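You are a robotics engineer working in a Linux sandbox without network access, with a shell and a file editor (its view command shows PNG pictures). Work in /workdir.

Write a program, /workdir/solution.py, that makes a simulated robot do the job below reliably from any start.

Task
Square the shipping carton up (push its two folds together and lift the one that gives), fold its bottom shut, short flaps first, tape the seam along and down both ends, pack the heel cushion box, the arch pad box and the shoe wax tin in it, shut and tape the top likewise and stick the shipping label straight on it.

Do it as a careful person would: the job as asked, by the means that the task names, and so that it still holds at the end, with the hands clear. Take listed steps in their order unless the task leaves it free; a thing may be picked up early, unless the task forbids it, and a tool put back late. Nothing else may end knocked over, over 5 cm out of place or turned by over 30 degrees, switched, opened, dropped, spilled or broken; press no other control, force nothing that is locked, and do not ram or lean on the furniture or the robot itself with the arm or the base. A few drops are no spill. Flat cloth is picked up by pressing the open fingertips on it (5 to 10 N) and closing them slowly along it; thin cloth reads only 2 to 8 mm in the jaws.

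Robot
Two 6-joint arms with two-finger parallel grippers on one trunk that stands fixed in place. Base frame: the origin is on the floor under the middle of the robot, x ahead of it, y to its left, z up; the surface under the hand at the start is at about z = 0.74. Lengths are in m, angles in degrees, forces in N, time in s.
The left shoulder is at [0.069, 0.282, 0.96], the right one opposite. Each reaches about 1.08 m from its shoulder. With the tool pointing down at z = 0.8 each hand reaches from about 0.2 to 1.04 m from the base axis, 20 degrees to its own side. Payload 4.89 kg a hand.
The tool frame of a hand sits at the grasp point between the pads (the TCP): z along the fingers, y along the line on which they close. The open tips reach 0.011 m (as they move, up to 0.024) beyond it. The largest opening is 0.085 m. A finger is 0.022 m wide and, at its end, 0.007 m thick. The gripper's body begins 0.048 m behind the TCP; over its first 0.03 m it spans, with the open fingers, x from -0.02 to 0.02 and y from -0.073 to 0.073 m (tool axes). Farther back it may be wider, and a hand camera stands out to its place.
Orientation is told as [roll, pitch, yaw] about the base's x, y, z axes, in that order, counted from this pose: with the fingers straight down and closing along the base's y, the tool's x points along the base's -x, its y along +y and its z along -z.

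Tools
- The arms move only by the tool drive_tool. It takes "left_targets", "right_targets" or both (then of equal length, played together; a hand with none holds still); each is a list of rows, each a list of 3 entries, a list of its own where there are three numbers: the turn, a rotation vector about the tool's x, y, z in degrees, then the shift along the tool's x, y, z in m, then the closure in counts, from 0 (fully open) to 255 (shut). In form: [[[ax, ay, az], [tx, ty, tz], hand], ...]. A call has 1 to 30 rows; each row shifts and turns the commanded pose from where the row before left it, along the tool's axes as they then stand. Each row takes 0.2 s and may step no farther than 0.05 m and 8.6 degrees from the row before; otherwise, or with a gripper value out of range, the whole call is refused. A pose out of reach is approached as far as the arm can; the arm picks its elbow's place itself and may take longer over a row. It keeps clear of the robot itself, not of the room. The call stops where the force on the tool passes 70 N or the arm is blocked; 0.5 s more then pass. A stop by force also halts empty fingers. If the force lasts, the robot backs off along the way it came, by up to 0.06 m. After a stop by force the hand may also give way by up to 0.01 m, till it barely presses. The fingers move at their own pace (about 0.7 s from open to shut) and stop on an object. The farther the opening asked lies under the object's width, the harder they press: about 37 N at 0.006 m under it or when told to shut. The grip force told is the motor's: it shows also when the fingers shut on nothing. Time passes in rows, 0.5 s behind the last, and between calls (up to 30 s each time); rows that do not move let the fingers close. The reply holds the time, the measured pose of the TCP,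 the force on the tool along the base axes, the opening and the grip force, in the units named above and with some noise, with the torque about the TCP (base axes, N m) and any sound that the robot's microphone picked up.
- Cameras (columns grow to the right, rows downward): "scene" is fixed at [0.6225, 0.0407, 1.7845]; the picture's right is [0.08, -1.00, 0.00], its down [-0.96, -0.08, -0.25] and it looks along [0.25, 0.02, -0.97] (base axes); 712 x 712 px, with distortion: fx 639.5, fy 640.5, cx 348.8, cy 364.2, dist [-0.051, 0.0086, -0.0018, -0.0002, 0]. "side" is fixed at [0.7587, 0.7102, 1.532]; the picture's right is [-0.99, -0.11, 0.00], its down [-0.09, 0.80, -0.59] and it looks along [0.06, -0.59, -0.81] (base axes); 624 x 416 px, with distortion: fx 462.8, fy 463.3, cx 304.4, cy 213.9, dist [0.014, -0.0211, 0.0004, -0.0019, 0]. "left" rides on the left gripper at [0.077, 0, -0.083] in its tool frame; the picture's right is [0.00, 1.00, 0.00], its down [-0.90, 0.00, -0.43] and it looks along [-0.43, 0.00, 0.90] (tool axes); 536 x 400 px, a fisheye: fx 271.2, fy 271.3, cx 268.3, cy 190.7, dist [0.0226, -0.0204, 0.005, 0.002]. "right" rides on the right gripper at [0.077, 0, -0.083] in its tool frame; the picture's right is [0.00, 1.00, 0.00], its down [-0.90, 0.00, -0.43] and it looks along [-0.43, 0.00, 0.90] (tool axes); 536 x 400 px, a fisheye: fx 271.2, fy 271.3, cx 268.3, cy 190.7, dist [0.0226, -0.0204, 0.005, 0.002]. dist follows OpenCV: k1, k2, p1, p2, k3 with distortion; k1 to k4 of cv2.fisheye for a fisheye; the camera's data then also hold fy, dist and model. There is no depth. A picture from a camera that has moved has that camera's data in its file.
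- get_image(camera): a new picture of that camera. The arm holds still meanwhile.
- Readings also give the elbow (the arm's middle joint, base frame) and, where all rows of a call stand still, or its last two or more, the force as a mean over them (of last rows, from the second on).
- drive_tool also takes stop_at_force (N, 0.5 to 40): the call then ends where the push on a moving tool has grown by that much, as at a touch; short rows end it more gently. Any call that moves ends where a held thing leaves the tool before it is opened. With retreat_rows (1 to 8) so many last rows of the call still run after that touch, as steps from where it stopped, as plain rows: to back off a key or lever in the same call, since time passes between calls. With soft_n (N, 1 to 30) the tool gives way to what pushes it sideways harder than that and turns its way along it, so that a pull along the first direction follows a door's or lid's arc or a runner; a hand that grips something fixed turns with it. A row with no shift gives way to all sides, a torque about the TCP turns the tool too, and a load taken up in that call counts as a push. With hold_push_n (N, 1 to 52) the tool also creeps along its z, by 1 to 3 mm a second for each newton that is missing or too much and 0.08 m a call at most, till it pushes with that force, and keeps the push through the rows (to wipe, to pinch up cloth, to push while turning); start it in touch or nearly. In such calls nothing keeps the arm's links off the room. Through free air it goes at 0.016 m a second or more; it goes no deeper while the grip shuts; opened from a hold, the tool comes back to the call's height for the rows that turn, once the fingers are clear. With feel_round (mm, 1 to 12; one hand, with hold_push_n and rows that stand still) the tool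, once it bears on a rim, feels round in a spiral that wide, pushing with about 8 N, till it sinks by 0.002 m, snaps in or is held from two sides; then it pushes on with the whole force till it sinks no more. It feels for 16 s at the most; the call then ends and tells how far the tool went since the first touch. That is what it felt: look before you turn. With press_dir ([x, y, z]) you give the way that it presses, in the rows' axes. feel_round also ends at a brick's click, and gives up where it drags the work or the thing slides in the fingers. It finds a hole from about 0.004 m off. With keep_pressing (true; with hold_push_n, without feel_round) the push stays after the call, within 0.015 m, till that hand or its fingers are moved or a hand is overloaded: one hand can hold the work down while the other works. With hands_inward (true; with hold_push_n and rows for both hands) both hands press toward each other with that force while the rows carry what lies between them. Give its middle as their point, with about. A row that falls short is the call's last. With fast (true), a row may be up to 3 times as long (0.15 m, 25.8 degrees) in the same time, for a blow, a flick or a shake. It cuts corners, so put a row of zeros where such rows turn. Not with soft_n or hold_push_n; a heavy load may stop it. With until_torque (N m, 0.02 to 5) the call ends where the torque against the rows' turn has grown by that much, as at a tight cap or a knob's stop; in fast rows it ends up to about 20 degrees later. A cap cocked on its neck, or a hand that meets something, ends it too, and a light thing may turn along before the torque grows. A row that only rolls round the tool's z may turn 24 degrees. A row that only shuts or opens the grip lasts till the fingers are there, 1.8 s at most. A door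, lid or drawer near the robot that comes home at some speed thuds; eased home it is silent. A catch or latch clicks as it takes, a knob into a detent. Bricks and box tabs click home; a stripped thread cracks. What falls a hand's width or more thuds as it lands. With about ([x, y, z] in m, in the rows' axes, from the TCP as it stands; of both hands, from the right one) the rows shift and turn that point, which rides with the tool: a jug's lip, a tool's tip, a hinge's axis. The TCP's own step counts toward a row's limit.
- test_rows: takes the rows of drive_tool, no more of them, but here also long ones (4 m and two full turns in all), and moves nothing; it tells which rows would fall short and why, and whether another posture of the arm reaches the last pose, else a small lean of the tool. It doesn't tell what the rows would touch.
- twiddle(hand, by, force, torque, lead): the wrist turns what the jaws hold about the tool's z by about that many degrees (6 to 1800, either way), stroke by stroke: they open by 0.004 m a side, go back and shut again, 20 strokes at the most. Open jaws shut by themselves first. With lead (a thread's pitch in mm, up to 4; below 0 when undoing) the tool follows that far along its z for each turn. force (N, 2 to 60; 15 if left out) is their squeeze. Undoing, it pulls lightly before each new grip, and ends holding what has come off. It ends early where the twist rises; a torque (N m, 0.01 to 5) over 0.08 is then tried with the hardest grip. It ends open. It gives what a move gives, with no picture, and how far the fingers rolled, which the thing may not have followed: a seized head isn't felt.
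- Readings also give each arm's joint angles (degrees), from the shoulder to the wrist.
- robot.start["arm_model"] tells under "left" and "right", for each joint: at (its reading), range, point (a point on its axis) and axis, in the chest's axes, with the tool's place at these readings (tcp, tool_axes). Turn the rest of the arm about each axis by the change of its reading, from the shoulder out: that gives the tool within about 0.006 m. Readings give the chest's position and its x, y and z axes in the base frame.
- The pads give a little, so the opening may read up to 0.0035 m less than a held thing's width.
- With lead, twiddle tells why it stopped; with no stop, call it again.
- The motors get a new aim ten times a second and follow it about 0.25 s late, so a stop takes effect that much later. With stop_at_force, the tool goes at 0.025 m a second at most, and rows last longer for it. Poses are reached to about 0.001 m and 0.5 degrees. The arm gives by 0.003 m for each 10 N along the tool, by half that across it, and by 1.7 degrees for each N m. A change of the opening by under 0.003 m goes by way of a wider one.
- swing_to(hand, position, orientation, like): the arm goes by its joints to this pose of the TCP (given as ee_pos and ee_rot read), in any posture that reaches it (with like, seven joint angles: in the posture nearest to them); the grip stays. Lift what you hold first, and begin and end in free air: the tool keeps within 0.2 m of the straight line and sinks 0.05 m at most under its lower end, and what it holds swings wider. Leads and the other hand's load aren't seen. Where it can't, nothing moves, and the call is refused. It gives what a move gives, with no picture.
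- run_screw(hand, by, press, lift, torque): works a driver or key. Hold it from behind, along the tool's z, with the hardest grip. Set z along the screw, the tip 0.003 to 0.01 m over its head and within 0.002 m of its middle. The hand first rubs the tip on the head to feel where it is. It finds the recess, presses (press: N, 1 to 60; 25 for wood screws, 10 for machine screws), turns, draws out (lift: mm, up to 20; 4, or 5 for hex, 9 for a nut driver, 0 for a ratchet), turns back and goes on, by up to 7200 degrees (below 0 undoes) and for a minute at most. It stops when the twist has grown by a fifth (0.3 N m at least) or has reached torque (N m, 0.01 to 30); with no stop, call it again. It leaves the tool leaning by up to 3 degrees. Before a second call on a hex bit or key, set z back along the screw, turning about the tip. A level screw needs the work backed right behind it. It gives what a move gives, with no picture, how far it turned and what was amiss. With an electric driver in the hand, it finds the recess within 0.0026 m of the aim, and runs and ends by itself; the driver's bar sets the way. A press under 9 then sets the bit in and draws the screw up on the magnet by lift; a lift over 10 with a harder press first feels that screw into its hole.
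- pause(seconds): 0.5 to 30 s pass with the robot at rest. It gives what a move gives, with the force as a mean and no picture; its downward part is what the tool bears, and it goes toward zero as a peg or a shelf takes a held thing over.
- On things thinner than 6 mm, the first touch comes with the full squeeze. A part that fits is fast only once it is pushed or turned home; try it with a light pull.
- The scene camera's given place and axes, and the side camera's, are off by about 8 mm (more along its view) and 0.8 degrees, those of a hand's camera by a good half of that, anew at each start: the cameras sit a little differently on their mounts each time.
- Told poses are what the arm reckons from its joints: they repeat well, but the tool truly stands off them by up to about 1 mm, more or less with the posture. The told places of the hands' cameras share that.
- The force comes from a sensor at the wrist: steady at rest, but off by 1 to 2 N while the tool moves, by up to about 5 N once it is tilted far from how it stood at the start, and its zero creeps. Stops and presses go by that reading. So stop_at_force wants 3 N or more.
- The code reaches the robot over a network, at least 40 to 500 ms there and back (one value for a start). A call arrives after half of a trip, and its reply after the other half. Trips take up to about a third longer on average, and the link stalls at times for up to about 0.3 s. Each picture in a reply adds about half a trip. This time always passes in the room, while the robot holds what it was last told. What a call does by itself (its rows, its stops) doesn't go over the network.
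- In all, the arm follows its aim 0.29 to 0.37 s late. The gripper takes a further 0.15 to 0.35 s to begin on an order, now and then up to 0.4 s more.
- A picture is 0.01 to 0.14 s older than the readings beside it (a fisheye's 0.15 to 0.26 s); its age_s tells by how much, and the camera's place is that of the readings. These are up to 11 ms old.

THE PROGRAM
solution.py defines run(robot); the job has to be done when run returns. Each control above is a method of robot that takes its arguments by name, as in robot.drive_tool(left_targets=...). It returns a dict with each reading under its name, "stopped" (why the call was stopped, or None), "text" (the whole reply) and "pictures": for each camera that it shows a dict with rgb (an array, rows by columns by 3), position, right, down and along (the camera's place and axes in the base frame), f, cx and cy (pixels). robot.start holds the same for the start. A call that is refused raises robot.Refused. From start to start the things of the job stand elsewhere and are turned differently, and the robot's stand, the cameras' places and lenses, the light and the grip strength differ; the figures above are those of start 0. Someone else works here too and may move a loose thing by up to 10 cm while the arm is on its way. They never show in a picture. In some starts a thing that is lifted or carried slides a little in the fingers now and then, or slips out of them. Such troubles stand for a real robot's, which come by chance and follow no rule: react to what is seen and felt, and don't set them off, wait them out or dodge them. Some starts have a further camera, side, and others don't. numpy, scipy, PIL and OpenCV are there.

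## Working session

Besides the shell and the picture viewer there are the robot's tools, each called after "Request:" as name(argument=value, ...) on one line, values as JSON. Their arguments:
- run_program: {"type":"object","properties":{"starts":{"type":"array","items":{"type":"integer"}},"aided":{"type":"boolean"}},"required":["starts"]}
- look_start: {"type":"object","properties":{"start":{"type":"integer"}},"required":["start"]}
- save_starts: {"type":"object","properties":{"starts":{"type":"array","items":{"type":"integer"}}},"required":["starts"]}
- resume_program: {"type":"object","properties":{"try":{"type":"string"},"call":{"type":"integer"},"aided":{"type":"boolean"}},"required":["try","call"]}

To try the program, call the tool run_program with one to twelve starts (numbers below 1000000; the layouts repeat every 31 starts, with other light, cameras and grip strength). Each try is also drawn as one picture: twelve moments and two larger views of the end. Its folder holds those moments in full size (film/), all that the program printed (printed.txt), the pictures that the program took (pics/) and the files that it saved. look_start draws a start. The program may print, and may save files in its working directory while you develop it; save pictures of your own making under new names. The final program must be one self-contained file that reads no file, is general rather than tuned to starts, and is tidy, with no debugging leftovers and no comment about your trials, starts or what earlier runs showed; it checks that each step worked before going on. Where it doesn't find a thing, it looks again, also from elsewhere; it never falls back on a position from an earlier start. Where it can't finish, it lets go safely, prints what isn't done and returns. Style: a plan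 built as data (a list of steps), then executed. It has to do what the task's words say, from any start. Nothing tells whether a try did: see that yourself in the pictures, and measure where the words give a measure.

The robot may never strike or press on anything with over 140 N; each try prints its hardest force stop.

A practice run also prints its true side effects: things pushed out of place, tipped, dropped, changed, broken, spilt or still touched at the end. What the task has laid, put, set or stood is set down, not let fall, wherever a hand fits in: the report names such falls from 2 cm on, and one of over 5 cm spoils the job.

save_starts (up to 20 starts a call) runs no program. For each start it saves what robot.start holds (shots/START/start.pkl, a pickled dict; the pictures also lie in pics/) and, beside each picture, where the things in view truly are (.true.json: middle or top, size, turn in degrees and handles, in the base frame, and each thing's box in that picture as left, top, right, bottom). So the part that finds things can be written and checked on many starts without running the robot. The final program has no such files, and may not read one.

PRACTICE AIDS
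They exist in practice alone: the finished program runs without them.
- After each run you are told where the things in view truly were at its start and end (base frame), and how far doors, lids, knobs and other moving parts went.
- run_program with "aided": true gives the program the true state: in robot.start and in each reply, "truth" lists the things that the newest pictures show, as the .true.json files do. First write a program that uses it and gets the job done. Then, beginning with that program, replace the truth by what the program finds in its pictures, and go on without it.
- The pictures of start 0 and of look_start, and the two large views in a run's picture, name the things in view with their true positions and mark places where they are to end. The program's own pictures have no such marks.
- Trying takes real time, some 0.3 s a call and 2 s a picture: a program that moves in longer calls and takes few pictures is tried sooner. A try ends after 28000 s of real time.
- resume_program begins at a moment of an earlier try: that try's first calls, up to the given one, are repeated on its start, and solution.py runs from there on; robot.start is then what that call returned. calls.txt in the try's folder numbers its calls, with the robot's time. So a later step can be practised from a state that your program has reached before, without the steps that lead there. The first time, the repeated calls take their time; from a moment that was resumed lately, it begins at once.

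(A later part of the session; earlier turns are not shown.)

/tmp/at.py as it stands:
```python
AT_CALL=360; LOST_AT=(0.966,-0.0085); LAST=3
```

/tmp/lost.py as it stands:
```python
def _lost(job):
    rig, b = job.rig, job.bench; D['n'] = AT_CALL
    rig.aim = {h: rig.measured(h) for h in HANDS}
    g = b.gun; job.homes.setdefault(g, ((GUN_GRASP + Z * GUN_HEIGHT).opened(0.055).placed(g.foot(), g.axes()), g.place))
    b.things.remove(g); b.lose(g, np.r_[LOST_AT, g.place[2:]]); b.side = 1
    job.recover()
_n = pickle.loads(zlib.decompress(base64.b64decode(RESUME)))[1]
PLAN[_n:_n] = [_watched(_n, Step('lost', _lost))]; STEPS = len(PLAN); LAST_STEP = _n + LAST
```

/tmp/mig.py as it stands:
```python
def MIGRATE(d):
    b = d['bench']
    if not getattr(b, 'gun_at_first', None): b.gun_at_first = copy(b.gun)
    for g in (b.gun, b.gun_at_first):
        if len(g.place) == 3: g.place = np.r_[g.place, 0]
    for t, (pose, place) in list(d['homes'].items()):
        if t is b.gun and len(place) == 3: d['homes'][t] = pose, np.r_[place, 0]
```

```bash
cd /workdir; wc -l dev/*.py; cat tools/mk.sh; cat /tmp/mkres.sh; ls runs | tail -5
```

```text
   458 dev/core.py
   167 dev/dbg.py
    39 dev/dbg_old.py
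    19 dev/e1.py
    29 dev/e10.py
    15 dev/e11.py
    25 dev/e12.py
    31 dev/e13.py
    19 dev/e2.py
    28 dev/e3.py
    27 dev/e4.py
    42 dev/e5.py
    34 dev/e6.py
    38 dev/e7.py
    34 dev/e8.py
     7 dev/e9.py
   838 dev/job.py
    47 dev/kin.py
    96 dev/lib0.py
    44 dev/ops.py
    21 dev/s1.py
   195 dev/scene.py
   561 dev/sight.py
    13 dev/stray.py
    12 dev/tp.py
    21 dev/tumble.py
    33 dev/x1.py
  2893 total
#!/bin/bash
# mk.sh [extra files]: builds solution.py
cd /workdir; cat dev/core.py dev/sight.py dev/scene.py dev/job.py "$@" > solution.py; python3 -m py_compile solution.py && echo built $(wc -l < solution.py) lines
mkres () 
{ 
    python3 tools/res.py $1 $2 > /dev/null;
    echo "AT_CALL=$3; LOST_AT=$4; LAST=$5" > /tmp/at.py;
    tools/mk.sh dev/dbg.py /tmp/resume.py /tmp/mig.py /tmp/at.py /tmp/lost.py
}
056_start244
056_start247
056_start250
056_start253
057_start229
```

```bash
cd /workdir; cat dev/core.py
```

```text
import re
from collections import Counter, defaultdict, namedtuple
from contextlib import suppress
from copy import copy
from itertools import product

import cv2
import numpy as np
from scipy.optimize import least_squares
from scipy.spatial.transform import Rotation

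X, Y, Z = np.eye(3)
EYE = np.eye(3)
HANDS = ('left', 'right')
SIDE, OTHER = {'left': 1, 'right': -1}, {'left': 'right', 'right': 'left'}
TABLE = 0.74
OPEN = 0.085


class Failure(Exception):
    """A step did not work."""


def require(condition, complaint):
    if not condition:
        raise Failure(complaint)


# ---------------------------------------------------------------- geometry

def vec(*a):
    return np.array(a, float)


def unit(v):
    return np.asarray(v, float) / np.linalg.norm(v)


def cosd(a):
    return np.cos(np.radians(a))


def sind(a):
    return np.sin(np.radians(a))


def wrap(a, period=360):
    return (a + period / 2) % period - period / 2


def rot(axis, deg):
    return Rotation.from_rotvec(unit(axis) * np.radians(deg)).as_matrix()


def turn_between(a, b):
    """Rotation vector (degrees, in a's axes) that takes a to b."""
    return np.degrees(Rotation.from_matrix(a.T @ b).as_rotvec())


def yawed(deg):
    c, s = cosd(deg), sind(deg)
    return np.array([[c, -s, 0], [s, c, 0], [0, 0, 1]])


def frame(z, x):
    z = unit(z)
    x = unit(x - z * (x @ z))
    return np.column_stack([x, np.cross(z, x), z])


DOWN = np.diag([-1., 1., -1.])


def tip_length(opening):
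    """How far the fingertips reach beyond the grasp point."""
    return 0.024 - 0.057 * (1 - np.sqrt(1 - ((opening / 2 - 0.005) / 0.057) ** 2))


class Pose:
    """Place, axes and finger opening of a hand."""

    def __init__(self, p, R, o):
        self.p, self.R, self.o = np.asarray(p, float), R, o

    @staticmethod
    def tip(point, R, o=0.0):
        return Pose(point - R[:, 2] * tip_length(o), R, o)

    def __add__(self, shift):
        return Pose(self.p + shift, self.R, self.o)

    def __sub__(self, shift):
        return self + -shift

    def opened(self, o):
        return Pose(self.p, self.R, o)

    def back(self, distance):
        return self - distance * self.R[:, 2]

    def placed(self, origin, Q):
        return Pose(origin + Q @ self.p, Q @ self.R, self.o)

    def inverse(self):
        """Origin and axes of the outer frame as seen from the hand."""
        return -self.p @ self.R, self.R.T


# -------------------------------------------------------------- kinematics

SHOULDER = vec(0.06, -0.42, 0.96)
UPPER, FORE, OFFSET, WRIST, TOOL = 0.425, 0.392, 0.134, 0.1, 0.242
LOW = vec(-100, -80, 13, -50, 14, -171)
HIGH = vec(100, 105, 155, 268, 166, 171)


def mirror(hand):
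    return vec(1, -SIDE[hand] * 1., 1)


def joints(hand, pose):
    """Joint angles for a pose; out of reach, they leave their working range."""
    m = mirror(hand)
    x, z = pose.R[:, 0] * m, pose.R[:, 2] * m
    d = pose.p * m - TOOL * z - SHOULDER
    q1 = np.arctan2(d[1], d[0]) - np.arcsin(min(1, OFFSET / np.hypot(d[0], d[1])))
    a, n = vec(np.cos(q1), np.sin(q1), 0), vec(-np.sin(q1), np.cos(q1), 0)
    q5 = np.arccos(np.clip(z @ n, -1, 1))
    e = np.cross(z, n) / (np.sin(q5) + 1e-9)
    u, v = (d - WRIST * e) @ a, d[2] - WRIST * e[2]
    q3 = np.arccos(np.clip((u * u + v * v - UPPER ** 2 - FORE ** 2) / (2 * UPPER * FORE), -1, 1))
    q2 = np.arctan2(u, v) - np.arctan2(FORE * np.sin(q3), UPPER + FORE * np.cos(q3))
    q4 = (np.degrees(q2 + q3 - np.arctan2(e @ a, e[2])) + 166) % 360 - 76
    q6 = np.arctan2(np.cross(x, e) @ z, -e @ x)
    return np.degrees([q1, q2, q3, np.radians(q4), q5, q6])


def slack(q):
    """Degrees by which the joints stay inside their working range."""
    return min((q - LOW).min(), (HIGH - q).min())


def chain(hand, q):
    """Tool place, tool axes and the arm's links (ends and radius) at these joint angles."""
    q1, q2, q3, q4, q5, q6 = np.radians(q)
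    a, n = vec(np.cos(q1), np.sin(q1), 0), vec(-np.sin(q1), np.cos(q1), 0)
    elbow = SHOULDER + UPPER * (np.sin(q2) * a + np.cos(q2) * Z)
    w1 = elbow + FORE * (np.sin(q2 + q3) * a + np.cos(q2 + q3) * Z)
    phi = q2 + q3 - q4 + np.pi / 2
    e, f = np.sin(phi) * a + np.cos(phi) * Z, np.cos(phi) * a - np.sin(phi) * Z
    w = w1 + OFFSET * n + WRIST * e
    z = np.cos(q5) * n + np.sin(q5) * f
    x = -e * np.cos(q6) + (np.cos(q5) * f - np.sin(q5) * n) * -np.sin(q6)
    m = mirror(hand)
    ends = np.array([(SHOULDER + 0.138 * n, elbow + 0.138 * n), (elbow + 0.138 * n, elbow - 0.02 * n),
                     (elbow + 0.007 * n, w1 + 0.007 * n), (w1 - 0.02 * n, w1 + OFFSET * n),
                     (w1 + OFFSET * n - 0.02 * e, w), (w - 0.02 * z, w + 0.11 * z)]) * m
    x, z = x * m, z * m
    return w * m + TOOL * z, np.column_stack([x, np.cross(z, x), z]), ends


LINK_BALLS = [(i, t, r) for i, (count, r) in enumerate(
    ((9, .06), (4, .06), (11, .046), (5, .046), (4, .044), (5, .042))) for t in np.linspace(0, 1, count)]
LINK_INDEX, LINK_SHARE, LINK_RADIUS = (np.array(c) for c in zip(*LINK_BALLS))


def balls_along(a, b, r, spacing=1.0):
    a, b = np.array(a, float), np.array(b, float)
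    count = int(np.linalg.norm(b - a) / max(r * spacing, 0.008)) + 2
    return np.c_[np.linspace(a, b, count), np.full(count, r)]


def hand_balls(o, known={}):
    """The gripper and its camera as balls (x, y, z, radius) in the tool frame."""
    o = round(o, 3)
    if o not in known:
        t, k = tip_length(o), o / OPEN
        parts = [((0, 0, -0.14), (0, 0, -0.105), 0.0385), ((0, -0.02, -0.082), (0, 0.02, -0.082), 0.02),
                 ((0.084, 0, -0.098), (0.084, 0, -0.098), 0.024), ((0.03, 0, -0.125), (0.08, 0, -0.115), 0.012)]
        for s in (-1, 1):
            for x in (-0.007, 0.007):
                knee = (x, s * (o / 2 + 0.0257), t - 0.051)
                parts += [((x, s * (o / 2 + 0.0035), t - 0.004), (x, s * (o / 2 + 0.0035), t - 0.036), 0.004),
                          ((x, s * (o / 2 + 0.007), t - 0.035), knee, 0.006),
                          (knee, (x, s * (0.0552 + 0.007 * k), -0.0635 - 0.024 * k ** 1.5), 0.007),
                          ((2 * x, s * (o / 2 + 0.0077), t - 0.0445), (2 * x, s * 0.0132, -0.0775), 0.006)]
        known[o] = np.vstack([balls_along(*part, spacing=1.5) for part in parts])
    return known[o]


def moved_balls(balls, origin, R):
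    return np.c_[origin + balls[:, :3] @ R.T, balls[:, 3]]


def arm_balls(hand, q, o, load=None):
    p, R, ends = chain(hand, q)
    links = ends[LINK_INDEX, 0] + (ends[LINK_INDEX, 1] - ends[LINK_INDEX, 0]) * LINK_SHARE[:, None]
    tool = hand_balls(o) if load is None else np.vstack([hand_balls(o), load])
    return np.vstack([np.c_[links, LINK_RADIUS], moved_balls(tool, p, R)])


def ball_gap(a, b):
    square = (a[:, :3] ** 2).sum(1)[:, None] + (b[:, :3] ** 2).sum(1) - 2 * a[:, :3] @ b[:, :3].T
    return (np.sqrt(np.maximum(square, 0)) - a[:, 3:] - b[:, 3]).min()


class Blocks:
    """The boxes or cylinders that enclose some prisms, each given by the corners of its floor and its lid."""

    def __init__(self, prisms):
        self.R = np.array([frame(high[0] - low[0], low[1] - low[0]) for low, high in prisms])
        local = [corners.reshape(-1, 3) @ R for corners, R in zip(prisms, self.R)]
        low, high = np.array([p.min(0) for p in local]), np.array([p.max(0) for p in local])
        self.middle, self.half = (low + high)[:, None] / 2, (high - low)[:, None] / 2
        self.cylinders = [i for i, corners in enumerate(prisms) if corners.shape[1] > 4]

    def gap(self, balls):
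        d = np.abs(balls[:, :3] @ self.R - self.middle)
        for i in self.cylinders:
            d[i, :, 0], d[i, :, 1] = np.hypot(d[i, :, 0], d[i, :, 1]), 0
        d -= self.half
        return (np.sqrt((np.maximum(d, 0) ** 2).sum(2)) + np.minimum(d.max(2), 0) - balls[:, 3]).min()


# ------------------------------------------------------------------ motion

ROW_SHIFT, ROW_TURN, MAX_ROWS = 0.048, 8.4, 30
AXIAL_GIVE, SIDE_GIVE = 0.00035, 0.00044
JOINT_WEIGHT, TOOL_WEIGHT, DETOUR = vec(1.6, 1.6, 1.2, 1, 1, 0.8), 400, vec(15, 15, 18, 25, 25, 30)
PARKED = {hand: Pose(vec(0.62, 0.42 * SIDE[hand], 1.08), DOWN, OPEN) for hand in HANDS}


def line(a, b, step=ROW_SHIFT, turn=ROW_TURN, count=None):
    """Poses from a (left out) to b."""
    spin = turn_between(a.R, b.R)
    count = count or row_count(a, b, step, turn)
    return [Pose(a.p + (b.p - a.p) * f, a.R @ Rotation.from_rotvec(np.radians(spin * f)).as_matrix(), b.o)
            for f in np.arange(1, count + 1) / count]


def row_count(a, b, step=ROW_SHIFT, turn=ROW_TURN):
    need = max(np.linalg.norm(b.p - a.p) / step, np.linalg.norm(turn_between(a.R, b.R)) / turn)
    return max(1, int(np.ceil(need - 1e-6)))


class Rig:
    """The two arms, with a model of what stands around them."""

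    def __init__(self, robot):
        self.robot = robot
        self.reading = robot.start
        self.room, self.sounds = {}, ''
        self.load = dict.fromkeys(HANDS)
        self.aim = {h: self.measured(h) for h in HANDS}
        self.random = np.random.default_rng(1)

    def measured(self, hand):
        angles = Rotation.from_euler('xyz', self.reading[hand + '_ee_rot'], degrees=True)
        return Pose(self.reading[hand + '_ee_pos'], angles.as_matrix() @ DOWN, self.opening(hand))

    def opening(self, hand):
        return float(np.clip(self.reading[hand + '_opening'], 0, OPEN))

    def force(self, hand):
        return np.array(self.reading[hand + '_contact_force'])

    def torque(self, hand):
        return np.array(self.reading[hand + '_ft_torque'])

    def heard(self, sound):
        return re.search(r'\b%s\b' % sound, self.sounds) is not None

    def pause(self, seconds=0.5):
        self.reading = self.robot.pause(seconds=seconds)

    def settle(self, free_hands):
        """Lets the arms come to rest. A stop leaves their aim a little uncertain; a hand in free air shows it."""
        self.pause()
        for hand in free_hands:
            aim, measured = self.aim[hand], self.measured(hand)
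            if row_count(aim, measured, 0.0015, 0.8) > 1:
                self.aim[hand] = measured.opened(aim.o)

    def play(self, tracks, may_stop=False, **options):
        """Drives the hands through their rows of poses; tells whether they got through unstopped."""
        length, first = max(len(t) for t in tracks.values()), 0
        while first < length:
            targets, meant, last = {}, dict(self.aim), min(first + MAX_ROWS, length)
            for hand, track in tracks.items():
                rows, at = [], self.aim[hand]
                for i in range(first, last):
                    to = track[min(i, len(track) - 1)]
                    rows.append([turn_between(at.R, to.R).round(4).tolist(), (at.R.T @ (to.p - at.p)).round(6).tolist(),
                                 int(np.clip(round(255 * (1 - to.o / OPEN)), 0, 255))])
                    at = to
                targets[hand + '_targets'], meant[hand] = rows, at
            self.reading = self.robot.drive_tool(**targets, **options)
            self.aim.update(meant)
            self.sounds += ''.join(re.findall(r'heard:(.*)', self.reading['text']))
            stopped, short = self.reading['stopped'], 'out of reach' in self.reading['text']
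            for hand in HANDS:
                if stopped or hand + ' hand out of reach' in self.reading['text']:
                    self.aim[hand] = self.measured(hand).opened(self.aim[hand].o)
            require(not short, 'a hand fell short of its aim')
            if stopped:
                row = re.search(r'row (\d+) \((left|right) hand\): the held thing left', stopped)
                if row and self.load[row[2]] is None:
                    first = min(first + int(row[1]), length - 1)
                    rest = [{h: tracks[h][min(i, len(tracks[h]) - 1)] if h in tracks else meant[h] for h in HANDS}
                            for i in range(first, length)]
                    return self.move(*rest, may_stop=may_stop, **options)
                require(may_stop or 'stop_at_force' in options, 'a move was ' + stopped.split(';')[0])
                return False
            first = last
        return True

    def move(self, *stations, step=ROW_SHIFT, turn=ROW_TURN, dwell=0, **options):
        """Straight moves through stations, each a dict of hand: pose."""
        hands = [h for h in HANDS if any(h in s for s in stations)]
        tracks = {h: [self.aim[h]] for h in hands}
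        for station in stations:
            pairs = {h: (tracks[h][-1], station.get(h, tracks[h][-1])) for h in hands}
            count = max(row_count(a, b, step, turn) for a, b in pairs.values())
            for h, (a, b) in pairs.items():
                tracks[h] += line(a, b, count=count)
        return self.play({h: t[1:] + t[-1:] * dwell for h, t in tracks.items()}, **options)

    def grip(self, **openings):
        return self.move({h: self.aim[h].opened(o) for h, o in openings.items()}, may_stop=True)

    def bear_down(self, hand, force, idle):
        """Adjusts a hand that presses downward until it does so with about this force."""
        for _ in range(3):
            missing = force - (self.force(hand) - idle)[2]
            if abs(missing) > 3:
                self.move({hand: self.aim[hand] - Z * np.clip(missing * AXIAL_GIVE, -0.004, 0.004)}, dwell=2)

    def body(self, hand, pose=None):
        pose = pose or self.aim[hand]
        return arm_balls(hand, joints(hand, pose), pose.o, self.load[hand])

    def room_gap(self, balls, ignore=()):
        return min(blocks.gap(balls) for name, blocks in self.room.items() if name not in ignore)

    def leeway(self, stations, ignore=(), floor=-1.0):
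        """The least gap at these stations; a degree that a joint has to spare counts as 2 mm."""
        least = 1.0
        for station in stations:
            for hand, pose in station.items():
                least = min(least, slack(joints(hand, pose)) * 0.002)
            if least > floor:
                bodies = [self.body(hand, pose) for hand, pose in station.items()]
                least = min(least, self.room_gap(np.vstack(bodies), ignore), ball_gap(*bodies) if len(bodies) > 1 else 1)
            if least <= floor:
                break
        return least

    def choose(self, options, stations, ignore=(), enough=0.02):
        """The first option whose stations leave enough leeway, else the one that leaves most."""
        best, most = None, -1.0
        for option in options:
            leeway = self.leeway(stations(option), ignore, most)
            if leeway > most:
                best, most = option, leeway
            if most >= enough:
                break
        require(most > -0.002, 'there is no room for the arms')
        return best

    def travel(self, goals, margin=0.025):
        """Brings hands to their goal poses, clear of the room and of each other; an idle hand makes way if it must."""
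        for hand, goal in goals.items():
            require(slack(joints(hand, goal)) > -6, 'a pose is out of reach for the %s hand' % hand)
        idle = [h for h in HANDS if h not in goals and self.load[h] is None and self.room_gap(self.body(h)) > 0.03]
        for order in (list(goals), idle + list(goals)[::-1]):
            where, tracks = dict(self.aim), {}
            for hand in order:
                other, goal = OTHER[hand], goals.get(hand, PARKED[hand])
                way = self.find_way(hand, where[hand], goal, self.body(other, where[other]), margin)
                if way is None:
                    break
                tracks[hand], where[hand] = way, goal
            else:
                return self.play(self.interleave(tracks, margin))
        raise Failure('no clear way for the arms')

    def interleave(self, tracks, margin):
        """Lets the second hand start as early as it can without meeting the first."""
        if len(tracks) < 2:
            return tracks
        (a, first), (b, second) = tracks.items()
        balls_a, balls_b = [self.body(a, p) for p in first], [self.body(b, p) for p in second]
        least = min(margin, ball_gap(balls_a[-1], balls_b[-1]), ball_gap(self.body(a), self.body(b))) - 0.003
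        for wait in range(0, len(first), 3):
            if all(ball_gap(balls_a[min(i + wait, len(first) - 1)], balls_b[min(i, len(second) - 1)]) > least
                   for i in range(max(len(second), len(first) - wait))):
                break
        else:
            wait = len(first)
        return {a: first, b: [self.aim[b]] * wait + second}

    def find_way(self, hand, start, goal, other, margin):
        """Rows of poses from start to goal, found in joint space; None if there is no way."""
        def gaps(q, o):
            balls = arm_balls(hand, q, o, self.load[hand])
            return np.array([ball_gap(balls, other)] + [blocks.gap(balls) for blocks in self.room.values()])

        def clear(q):
            ease = min(np.abs(q - q0).max(), np.abs(q - q1).max()) * 0.002
            return all((gaps(q, o) >= np.minimum(margin, least + ease)).all() for o in openings)

        def free(a, b):
            count = int(np.abs((b - a) * JOINT_WEIGHT).max() / 2.5) + 2
            shares = np.linspace(0, 1, count)[1:]
            return all(clear(a + (b - a) * f) for f in np.r_[shares[2::4], np.delete(shares, np.s_[2::4])])

        def length(path):
            stops = [np.r_[q * JOINT_WEIGHT, chain(hand, q)[0] * TOOL_WEIGHT] for q in path]
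            return np.linalg.norm(np.diff(stops, axis=0), axis=1).sum()

        def halfway(a, b):
            return joints(hand, line(*(Pose(*chain(hand, q)[:2], 0.0) for q in (a, b)), count=2)[0])

        def paths():
            """The plain ways, shortest first, and then detours."""
            pairs = list(product(outs, ins))
            yield from sorted(([q0, a, middle, b, q1] for a, b in pairs for middle in ((a + b) / 2, halfway(a, b))), key=length)
            yield from sorted(([q0, a, self.random.normal((a + b) / 2, DETOUR), b, q1] for a, b in (pairs * 400)[:400]), key=length)

        def passable(a, middle, b):
            return slack(middle) >= min(0, slack(a), slack(b)) - 1e-6 and clear(middle) and free(a, middle) and free(middle, b)

        def escapes(pose):
            shifts = [Z * 0.04, Z * 0.1, Z * 0.2, Z * 0.3, -0.07 * pose.R[:, 2], -0.14 * pose.R[:, 2] + 0.05 * Z,
                      vec(-0.1, 0, 0.12), vec(-0.15, 0.1 * SIDE[hand], 0.22), vec(0, 0.1 * SIDE[hand], 0.1)]
            found = [joints(hand, pose + s) for s in shifts]
            return [joints(hand, pose)] + [q for q in found if slack(q) > 0]

        q0, q1 = joints(hand, start), joints(hand, goal)
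        openings = {start.o, goal.o} if self.load[hand] is None else {self.opening(hand)}
        least = np.min([gaps(q, o) for q in (q0, q1) for o in openings], axis=0) - 0.003
        if least[0] < -0.003:
            return None
        outs = [q for q in escapes(start) if free(q0, q)]
        ins = [q for q in escapes(goal) if free(q, q1)]
        path = next((path for path in paths() if passable(*path[1:4])), None)
        if path is None:
            return None
        rows, last = [], start
        fine = [a + (b - a) * f for a, b in zip(path, path[1:])
                for f in np.linspace(0, 1, int(np.abs((b - a) * JOINT_WEIGHT).max() / 0.7) + 2)[1:]]
        poses = [Pose(*chain(hand, q)[:2], goal.o) for q in fine[:-1]] + [goal]
        corners = [np.abs(q[None] - np.array(path[1:-1])).max(1).min() < 1e-9 for q in fine]
        for pose, following, corner in zip(poses, poses[1:], corners):
            if row_count(last, following) > 1 or (corner and row_count(last, pose, 0.01, 2) > 1):
                rows.append(pose)
                last = pose
        return rows + line(last, goal)
```

```bash
cd /workdir; sed -n 1,430p dev/job.py
```

```text
# -------------------------------------------------------------- hand poses

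WORK_X, WORK_YAW = 0.735, 50
ACROSS = yawed(-90) @ DOWN
GUN_GRASP = Pose(vec(-0.173, 0.035, 0), frame(vec(sind(10), 0, -cosd(10)), X), 0.0)
GUN_GRIP, GUN_MIDDLE, HANDLE_END = 0.022, vec(-0.145, 0.05, 0), vec(-0.268, 0.0346, 0)
HANDLE_GRIPS, QUARTER = ((40, -1), (-40, 1), (0, 1), (0, -1)), range(0, 91, 15)
GUN_BALLS = np.vstack([balls_along((0, 0, -0.016), (0, 0, 0.016), 0.011),
                       balls_along((-0.16, 0.035, 0), (-0.28, 0.035, 0), 0.016),
                       *(balls_along((-0.025, 0.02, k), (-0.06, 0.04, k), 0.016) for k in (-0.012, 0.012)),
                       np.c_[block(ROLL, (0.08, 0.08, 0.034), form=ROUND)[:, ::2].reshape(-1, 3), np.full(30, 0.014)]])

# The right wall's angle as the carton opens, the right hand's lean and the push of both hands in N.
OPENING_ARC = ((18, -5, 25), (25, -5, 20), (35, -5, 16), (50, -10, 11), (65, -15, 7))
BESIDE_FOLDS, LEAST_OPENING, AJAR, PAST_SQUARE = (0, -5, -7), 11, 17, 131

# How far the fingertips trail behind the hand as they drag the carton.
FINGER_GIVE = 0.005

# Spots along a fold, from its middle, and the most that the room at each of them counts for.
FOLD_SPOTS = ((0, 0.018), (0.012, 0.007), (-0.012, 0.007), (0.024, 0.006), (-0.024, 0.006))

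# The roller's way: along the seam and over the top face in mm, and the gun's steepness.
TAPE_UP_WALL = ((-117, -31, 100), (-117, -20, 100))
TAPE_ONTO_TOP = ((-117, -5, 100), (-124, 2, 99), (-124, 9, 97), (-117, 14, 93), (-107, 15, 88), (-105, 7, 85), (-80, 6, 83))
TAPE_FIRST_HALF = ((-50, 6, 80), (-20, 6, 75))
TAPE_SECOND_HALF = ((30, 5, 55), (80, 4.5, 34), (95, 5, 8), (110, 4.5, 2))
TAPE_ROUND_EDGE = ((117, 11, 0), (127, 7, 0), (130, -2, 0), (122, -7, 0), (122, -14, 0))
TAPE_OFF_EDGE = ((126, -10, 0), (131, -10, 0), (131, -12, 0), (122, -14, 0))
TAPE_START, TAPE_END, TAPE_BASE = (-122, -44, 100), (122, -42, 0), 0.0012

# The label's pinched end as it is laid: angle and distance from its far edge, and the hand's pitch.
LABEL_ARC = ((55, 0.135, 30), (51, 0.12, 30), (45, 0.119, 28), (32, 0.12, 28), (20, 0.121, 28), (12, 0.121, 28),
             (7, 0.119, 28))
LABEL_PINCH, LABEL_EDGE = 0.016, vec(-LABEL_LENGTH / 2, 0.038, TAPE_BASE)
LABEL_PEEL = (0, 0.01), (0.001, 0.02), (0.005, 0.04), (0.012, 0.06), (0.02, 0.09), (0.02, 0.13)


def touch_pose(point, normal, R, o=0.0):
    """The fingertips just touch the plane through a point, from the side that its normal faces."""
    return Pose.tip(point + normal * (0.011 * abs(R[:, 0] @ normal) + (0.007 + o / 2) * abs(R[:, 1] @ normal)), R, o)


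def leaning(lean, camera):
    """Axes of a hand that points down, its wrist leaning toward a level vector by its length in degrees."""
    angle = np.linalg.norm(lean)
    return frame(-Z * cosd(angle) - lean * (sind(angle) / max(angle, 1e-9)), camera)


def flap_pose(hinge, out, angle, radius, R, o=0.0, away=0.0):
    """The fingertips on the outside of a flap that is folded inward by an angle."""
    along, normal = Z * cosd(angle) - out * sind(angle), out * cosd(angle) + Z * sind(angle)
    return touch_pose(hinge + along * radius + normal * (BOARD + away), normal, R, o)


def wall_pose(hand, splay, pitch, flip, raised, away):
    """Both fingertips against an end wall, as seen from the middle of the carton."""
    out = Y * SIDE[hand]
    R = frame(vec(cosd(pitch), 0, -sind(pitch)) * cosd(splay) - out * sind(splay), out * flip)
    return Pose.tip(out * (HALF_LENGTH + away) + R[:, 0] * flip * 0.011 + raised, R, 0.05)


def fold_poses(angle, lean, push, pitch=0):
    """The hands at the two folds of the lying carton, as seen from the middle of its lowest wall."""
    R = rot(X, lean) @ rot(Y, -pitch) @ ACROSS
    fold = vec(0, -LENGTH / 2 - WIDTH * cosd(angle), BOARD + WIDTH * sind(angle))
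    overlap = 0.006 * (angle > 0) + 0.026 * sind(pitch)
    return {'left': Pose.tip(vec(0, LENGTH / 2 + 0.013 - push * SIDE_GIVE, 0.0015), ACROSS, 0.052),
            'right': Pose.tip(fold - R[:, 0] * (0.013 - push * SIDE_GIVE) + R[:, 2] * overlap, R, 0.052)}


def bending_pose(angle, lean, pitch, away=0.0):
    """The right fingertips against the right wall of the lying carton."""
    along, out = vec(0, -cosd(angle), sind(angle)), vec(0, -sind(angle), -cosd(angle))
    R = rot(X, lean * ramp(angle, 90, 125)) @ rot(Y, -pitch * ramp(angle, 25, 60)) @ ACROSS
    tip = along * WIDTH - Y * 0.014 - Z * 0.02 if angle < 90 else along * 0.16 + out * 0.003 - R[:, 0] * 0.011
    return Pose.tip(vec(0, -LENGTH / 2 - away, 0.003) + tip, R)


def squaring_balls():
    """The room that squaring takes: the right wall with the hand beside it, and the left wall as it leans out."""
    hand = bending_pose(AJAR, 0, 0, 0.008)
    walls = [balls_along(vec(x, y, 0), vec(x, y - WIDTH * cosd(angle), WIDTH * sind(angle)), 0.002)
             for y, angle in ((-LENGTH / 2, AJAR), (LENGTH / 2 - BOARD, PAST_SQUARE)) for x in np.arange(-0.14, 0.145, 0.01)]
    return np.vstack(walls + [moved_balls(hand_balls(0), hand.p, hand.R)])


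def roller_pose(along, up, steepness):
    """The hand that holds the gun's roller at a place given in mm, as seen from the middle of the seam."""
    nose = -vec(cosd(steepness), 0, sind(steepness))
    return GUN_GRASP.placed(vec(along / 1000, 0, up / 1000 + TAPE_BASE), np.column_stack([nose, np.cross(Y, nose), Y]))


def handle_pose(angle, lean, camera, rolled=0):
    """The hand at the end of the gun's handle, which is raised by an angle, as seen from the bench under the roller."""
    point = rot(Y, angle) @ (rot(X, rolled) @ HANDLE_END + Z * GUN_HEIGHT) + Z * 0.06 * sind(angle) ** 8
    return Pose(point, rot(Y, lean) @ frame(-Z, X * camera), 0.0)


def pinch_pose(point, ahead, pitch, o=0.0):
    """One finger under a sheet and one over it."""
    return Pose.tip(point, frame(ahead * cosd(pitch) - Z * sind(pitch), np.cross(ahead, Z))).opened(o)


def laying_pose(angle, distance, pitch):
    """The hand that lays the label, as seen from the middle of the seam."""
    return pinch_pose(LABEL_EDGE + vec(cosd(angle), 0, sind(angle)) * distance, -X, pitch)


def at(origin, Q, station):
    return {hand: pose.placed(origin, Q) for hand, pose in station.items()}


# --------------------------------------------------------------------- job

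class Job:
    """The steps of the job. Each one looks, acts, and checks what it did."""

    def __init__(self, robot):
        self.rig = Rig(robot)
        self.bench = Bench(self.rig)
        self.carton = self.bench.carton
        self.held = dict.fromkeys(HANDS)
        self.homes = {}

    def survey(self):
        self.bench.survey()

    def room_at(self, balls, place):
        moved = moved_balls(balls, vec(place[0], place[1], TABLE), yawed(place[2]))
        return self.rig.room_gap(moved, ('bench', 'carton'))

    # ---- squaring up

    def spot_at_fold(self, hand, place):
        """The room that a hand finds beside a fold of the flat carton, and how far from the fold's middle."""
        pose = fold_poses(*BESIDE_FOLDS)[hand]
        balls = moved_balls(hand_balls(pose.o), pose.p + Y * WIDTH / 2, pose.R)
        balls = balls[balls[:, 2] < 0.12]
        return max((min(self.room_at(balls + (along, 0, 0, 0), place), most), along) for along, most in FOLD_SPOTS)

    def sliding_way(self):
        """Places through which the flat carton slides to where the hands have room at its folds; none if they have."""
        start = self.carton.place[:3]
        corners = block(Z * 0.004, (2 * (LONG_HINGE + FLAP), LENGTH + WIDTH + BOARD, 0))[0]
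        rim = np.vstack([balls_along(a, b, 0.002) for a, b in zip(corners, np.roll(corners, 1, 0))])

        def room(place):
            gap = self.room_at(rim, place)
            return gap if gap < 0 else min(gap, *(self.spot_at_fold(hand, place)[0] for hand in HANDS))

        def merit(place):
            return room(place) - 0.05 * abs(place[0] - 0.75) - 0.0002 * abs(place[2]) - 0.02 * abs(place[1] - 0.04)

        if 0.735 < start[0] < 0.81 and abs(start[2]) < 10 and room(start) > 0.008:
            return []
        goal = vec(*max(product(np.arange(0.75, 0.812, 0.015), start[1] + np.arange(-0.1, 0.1, 0.004), (-7, 0, 7)), key=merit))
        nudges = np.array(list(product((0, -0.004, 0.004, -0.008, 0.008), (0, -0.004, 0.004, -0.008, 0.008), [0])))
        way = [start]
        for left in range(max(4, int(abs(goal[2] - start[2]) / 3)) + 2, 1, -1):
            ahead = way[-1] + (goal - way[-1]) / left
            way.append(ahead + max(nudges, key=lambda n: min(self.room_at(rim, ahead + n), 0.008) - 0.1 * np.abs(n).sum()))
        return way[1:] + [goal]

    def make_room(self):
        """Slides the flat carton, under the fingertips, to where both folds can be reached."""
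        rig, carton, way = self.rig, self.carton, self.sliding_way()

        def press(place, height, spots):
            return at(vec(place[0], place[1], TABLE + height), yawed(place[2]),
                      {h: Pose.tip(vec(-spots[1], spots[0] * SIDE[h], 0), ACROSS, 0.052) for h in HANDS})

        if not way or carton.shear > LEAST_OPENING:
            return
        spots = rig.choose([(0.15, 0), (0.15, 0.05), (0.15, 0.09), (0.12, 0.09), (0.1, 0.1)],
                           lambda spots: [press(place, 0.1, spots) for place in (carton.place, way[-1])])
        self.bench.approach(carton, press(carton.place, 0.1, spots))
        way = self.sliding_way() or way[-1:]
        led = way + X * np.clip(way[-1][0] - carton.place[0], -FINGER_GIVE, FINGER_GIVE)
        rig.move(press(carton.place, 0.025, spots))
        rig.move(*(press(place, 0.004, spots) for place in (carton.place, carton.place, *led)), step=0.01, turn=3)
        rig.move(press(led[-1], 0.02, spots), press(led[-1], 0.1, spots))
        carton.place[:3] = way[-1]
        self.bench.find(carton)
        require(not self.sliding_way() or carton.is_near(way[-1], 0.008, 3), 'the carton did not slide along')

    def open_up(self):
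        """Pushes the two folds together and lifts the one that gives."""
        rig, carton = self.rig, self.carton
        along = {hand: self.spot_at_fold(hand, carton.place)[1] for hand in HANDS}

        def folds(angle, lean, push, pitch=0, shift=0.0, up=0.0):
            poses = fold_poses(angle, lean, push, pitch)
            return at(carton.front(), carton.axes(), {h: poses[h] + vec(along[h], -shift, up) for h in HANDS})

        def room_to_square(shift):
            balls = moved_balls(squaring_balls() - (0, shift, 0, 0), carton.front(), carton.axes())
            return min(rig.room_gap(balls, ['carton', 'bench', 'order board']), 0.01)

        def arc(shift, pitch):
            return [folds(*way, pitch * ramp(way[0], 18, 50), shift * ramp(way[0], 25, 50)) for way in OPENING_ARC]

        def gives(push):
            rig.move(folds(10, -5, push), step=0.005, dwell=3)
            rig.move(*arc(shift, pitch)[:3], step=0.012)
            return (rig.force('left') - rig.force('right')) @ carton.axes()[:, 1] / 2 < 26

        if carton.shear > LEAST_OPENING:
            return
        self.bench.approach(carton, folds(*BESIDE_FOLDS, up=0.11))
        shifts = max(np.linspace(0, 0.02, 5), key=room_to_square), 0.025
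        shift, pitch = rig.choose(product(shifts, (0, 10, 20, 30)), lambda option: arc(*option)[2:],
                                  ['carton', 'bench', 'order board', *self.bench.goods], 0.01)
        require(rig.move(folds(*BESIDE_FOLDS), stop_at_force=8), 'something is in the way')
        lifted = folds(0, -5, 11)
        lifted['right'] += carton.axes() @ vec(0, 0.001, 0.03)
        carton.opened = True
        rig.move(folds(0, -5, 10), lifted, step=0.007)
        if not any(gives(push) for push in (32, 45)):
            rig.move(lifted, folds(0, -5, 10), folds(*BESIDE_FOLDS), step=0.012)
            raise Failure('neither fold gives')
        rig.move(*arc(shift, pitch)[3:], step=0.012)
        rig.pause(3)
        rig.move(folds(50, -10, 0, pitch, shift), folds(35, -5, -5, pitch, shift), folds(22, 0, -8, pitch, shift, 0.03), step=0.02)
        carton.place[:2] -= shift * carton.axes()[:2, 1]
        carton.place = carton.sheared(AJAR)
        self.bench.find(carton)
        require(carton.shear > LEAST_OPENING, 'the carton did not open')

    def set_square(self):
        """Holds the carton by a flap and bends its walls past square, so that they spring back to it."""
        rig, carton = self.rig, self.carton
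        R = rot(Y, -55) @ DOWN

        def pin(back, up):
            return at(carton.front(), carton.axes(), {'left': touch_pose(vec(-0.124 - back, -0.026, BOARD + up), Z, R)})

        def bend(angle, slant, away=0.0, up=0.0):
            return at(carton.front() + Z * up, carton.axes(), {'right': bending_pose(angle, *slant, away)})

        start = carton.shear
        slant = rig.choose(product((0, 15, 30), (15, 25, 35)),
                           lambda slant: [{**pin(0, 0.02), **bend(a, slant)} for a in (60, 90, 110, PAST_SQUARE)], ['carton'])
        away = rig.choose((0.008, 0.003), lambda away: [bend(start, slant, away)], ['carton'], 0.014)
        self.bench.approach(carton, {**pin(0.06, 0.04), **bend(start, slant, away, 0.07)}, margin=0.02)
        way = {**pin(0.025, 0.01), **bend(start, slant, away, 0.03)}, {**pin(0, 0.005), **bend(start, slant, away)}
        require(rig.move(*way, step=0.03, stop_at_force=12), 'something is in the way')
        rig.move(pin(0, -0.0045), step=0.005, dwell=1)
        rig.move(*(bend(angle, slant) for angle in np.linspace(start, PAST_SQUARE, 10)), step=0.035)
        rig.pause(8)
        rig.move(*(bend(angle, slant) for angle in (120, 105, 90, 75)), bend(65, slant, 0.02), step=0.035)
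        rig.move({**pin(0, 0.012), **bend(65, slant, 0.03, 0.03)}, pin(0.06, 0.04))
        carton.place = carton.sheared(80)
        self.bench.find(carton)
        require(carton.shear > 72, 'the carton does not stay square')

    # ---- turning the carton

    def work_place(self):
        """The place on the bench with the most room round the standing carton."""
        probe = np.array([[0, 0, 0.04, 0], [0.05, 0, 0.04, 0]])
        y = max(np.arange(-0.08, 0.16, 0.005),
                key=lambda y: min(self.room_at(probe, (WORK_X, y, 0)), 0.225) - 0.1 * abs(y - 0.04))
        return vec(WORK_X, y)

    def carry(self, tipped, yaw):
        """Takes the carton between both hands and sets it down at the work place, tipped and turned."""
        rig, carton = self.rig, self.carton
        tip, goal = tipped - carton.tipped, np.r_[self.work_place(), yaw]

        def way():
            corners = all_corners(carton.shape(90, *carton.place[4:])) - Z * carton.height(90, carton.tipped)
            frames = []
            for share, lift in [(0, 0)] + [(f, 0.014) for f in np.linspace(0, 1, 13)] + [(1, -0.0015)]:
                x, y, turn = carton.place[:3] + (goal - carton.place[:3]) * share
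                Q = yawed(turn) @ rot(Y, tip * share)
                frames.append((vec(x, y, TABLE + lift - (corners @ Q[2]).min()), Q))
            return frames

        def hold(frame, away, grips):
            return at(*frame, {h: wall_pose(h, *grip, away) for h, grip in grips.items()})

        def stations(grips):
            return [hold(frames[0], 0.03, grips), hold(frames[-1], 0.025, grips)] + [hold(f, 0, grips) for f in frames[::2]]

        if not tip and carton.is_near(goal, 0.035, 9):
            return
        frames, grips, raised = way(), {}, rot(Y, -tip) @ Z * 0.012 * (tipped == TOP_UP)
        pitches = (45, 55, 35, 65, 25) if tip else (60, 75, 45, 90)
        options = [(splay, pitch, flip, raised) for splay, pitch, flip in product((45, 35, 55, 28, 65, 20), pitches, (1, -1))
                   if flip > 0 or splay >= 45]
        for hand in HANDS:
            grips[hand] = rig.choose(options, lambda grip: stations({**grips, hand: grip}), ['carton'])
        self.bench.approach(carton, hold(frames[0], 0.03, grips))
        frames = way()
        rig.move(hold(frames[0], -0.005, grips), step=0.01, dwell=1)
        carton.elsewhere = [carton.place]
        carton.place = np.r_[goal, carton.shear if carton.bottom_shut else 90, FLAPS_OPEN if tip else carton.flaps, tipped]
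        rig.move(*(hold(frame, -0.005, grips) for frame in frames[1:-1]), dwell=1)
        rig.move(hold(frames[-1], -0.005, grips), hold(frames[-1], 0.025, grips), step=0.007)
        views = self.bench.find(carton)
        require(carton.tipped == tipped and carton.is_near(goal, 0.035, 9), 'the carton did not go along')
        if tipped == BOTTOM_UP and carton.flaps.max() < 20:
            self.bench.calibrate(views)

    def keep_in_place(self):
        """Brings the carton back if it has left the work place."""
        self.carry(self.carton.tipped, WORK_YAW)

    # ---- flaps

    def fold_short_flaps(self, angle):
        """Bends both short flaps past flat, so that they stay down."""
        rig, carton = self.rig, self.carton

        def flap(hand, pitch, angle, away=0.0):
            origin, Q = carton.top()
            out = Q[:, 0] * SIDE[hand]
            return flap_pose(origin + out * LENGTH / 2 + Z * (SHORT_HINGE - HALF_HEIGHT), out, angle, 0.06,
                             rot(Y, -pitch) @ leaning(out * 15, out), away=away)

        def flaps(angle, away=0.0):
            return {hand: flap(hand, pitch, angle, away) for hand, pitch in pitches.items()}

        self.keep_in_place()
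        pitches = {h: rig.choose((15, 22, 30), lambda pitch: [{h: flap(h, pitch, a, 0.025)} for a in (0, 40, 80)], ['carton'])
                   for h in HANDS}
        self.bench.approach(carton, flaps(0, 0.025))
        rig.move(flaps(0), *(flaps(a) for a in np.linspace(15, 95, 7)))
        rig.move(flaps((95 + angle) / 2), flaps(angle), stop_at_force=15)
        rig.pause(4)
        rig.move(*(flaps(a) for a in np.linspace(100, 40, 5)), flaps(30, 0.03))
        carton.flaps[:] = SHORT_FOLDED
        self.bench.find(carton)
        require(carton.flaps[0] > 45, 'the short flaps do not stay down')

    def fold_long_flaps(self):
        """Holds the short flaps down and folds the long ones over them."""
        rig, carton = self.rig, self.carton

        def press(height):
            R = leaning(Y * (1 + 12 * ramp(height, 0.03, 0.11)), -Y)
            return {'left': touch_pose(vec(0, -0.04 + 0.02 * ramp(height, 0.03, 0.11), height), Z, R, OPEN).placed(*carton.top())}

        def flap(hand, angle, away=0.0, lean=None):
            out, radius = -Y * SIDE[hand], {'left': 0.08, 'right': 0.084}[hand]
            R = leaning(leans[hand] if lean is None else lean, out)
            pose = flap_pose(out * WIDTH / 2 - Z * 0.001, out, angle, radius - (radius - 0.055) * angle / 90, R, 0.05, away)
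            return {hand: pose.placed(*carton.top())}

        if carton.flaps[1] > 35:
            return
        self.keep_in_place()
        leans = {'right': Y * 22, 'left': rig.choose([vec(along, -15, 0) for along in (0, 10, 20, 30)],
                                                     lambda lean: [flap('left', a, 0.02, lean) for a in (0, 45, 90)], ['carton'])}
        self.bench.approach(carton, {**press(0.11), **flap('right', 0, 0.025)})
        rig.move(press(0.03), press(0), step=0.025)
        rig.move(press(-0.028), dwell=1, stop_at_force=20)
        rig.move(*(flap('right', a) for a in (0, 8, 16, 25, 35, 45, 60, 75, 90)), flap('right', 90, -0.004))
        rig.move(press(0.125))
        rig.travel(flap('left', 0, 0.02))
        rig.move(*(flap('left', a) for a in np.linspace(0, 92, 9)))
        rig.pause(4)
        rig.move(*({**flap('left', a, away), **flap('right', a, away)} for a, away in ((70, 0), (50, 0), (35, 0.03))))
        carton.flaps[:] = LONG_FOLDED
        self.bench.find(carton)
        require(carton.flaps[1] > 35, 'the long flaps do not stay down')

    # ---- taking and setting down

    def seize(self, hand, thing, grasps, width, ignore=()):
        """Shuts the fingers on a thing; where reach is short, the hand leans. Returns the grasp and the hand's pose."""
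        rig, bench = self.rig, self.bench
        openings = (max(width + 0.02, min(width + 0.033, 0.07)), width + 0.015, width + 0.01, width + 0.007)

        def reach(opening, roll, grasp):
            pose = grasp.placed(thing.foot(), thing.axes())
            return Pose(pose.p, pose.R @ rot(X, roll), opening)

        opening, roll, grasp = rig.choose(product(openings, (0, -5, 5, -10, 10), grasps),
                                          lambda option: [{hand: reach(*option).back(d)} for d in (0, 0.08)],
                                          [thing.name, 'order board', 'bench', *ignore], 0.004)
        bench.approach(thing, {hand: reach(opening, roll, grasp).back(0.08) - thing.sidestep()})
        pose = reach(opening, roll, grasp)
        reached = rig.move({hand: pose - thing.sidestep()}, {hand: pose}, stop_at_force=15)
        if reached:
            rig.grip(**{hand: 0.0})
        if not reached or abs(rig.opening(hand) - width) > 0.007:
            rig.grip(**{hand: opening})
            bench.missing.append(thing)
            raise Failure('the %s is not in the fingers' % thing.name)
        bench.things.remove(thing)
        bench.map_room()
        return grasp, pose

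    def take(self, hand, thing, grasps, width, balls):
        """Picks a thing up by one of its grasps."""
        rig = self.rig
        grasp, pose = self.seize(hand, thing, grasps, width)
        self.held[hand] = Held(thing, grasp, balls)
        self.homes.setdefault(thing, (pose, thing.place))
        rig.load[hand] = self.held[hand].load()
        rig.move({hand: rig.aim[hand] + Z * 0.015}, {hand: rig.aim[hand] + vec(-0.01, 0, 0.07)}, step=0.025)
        self.check_hold(hand)

    def is_holding(self, hand):
        return self.rig.opening(hand) > 0.006

    def feel_hold(self, hand):
        require(self.is_holding(hand), 'the %s has slipped out of the fingers' % self.held[hand].name)

    def see_hold(self, hand):
        """Sees how the thing sits in the hand."""
        held, views = self.held[hand], self.bench.shoot(hand)
        self.feel_hold(hand)
        held.pose = self.rig.measured(hand)
        fit = refine(held, held.place, views)
        if fit.share < 0.7:
            fit = best_fit(fit, [refine(held, place, views) for place in held.other_shapes()], 0.1)
        if fit.share > 0.5:
            held.place = fit.place
        self.rig.load[hand] = held.load()

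    def check_hold(self, hand):
        self.see_hold(hand)
        held = self.held[hand]
        require(np.abs(held.place[:3]).max() < 0.013 and abs(held.place[3]) < held.thing.most_turn,
                'the %s has slid in the fingers' % held.name)
```

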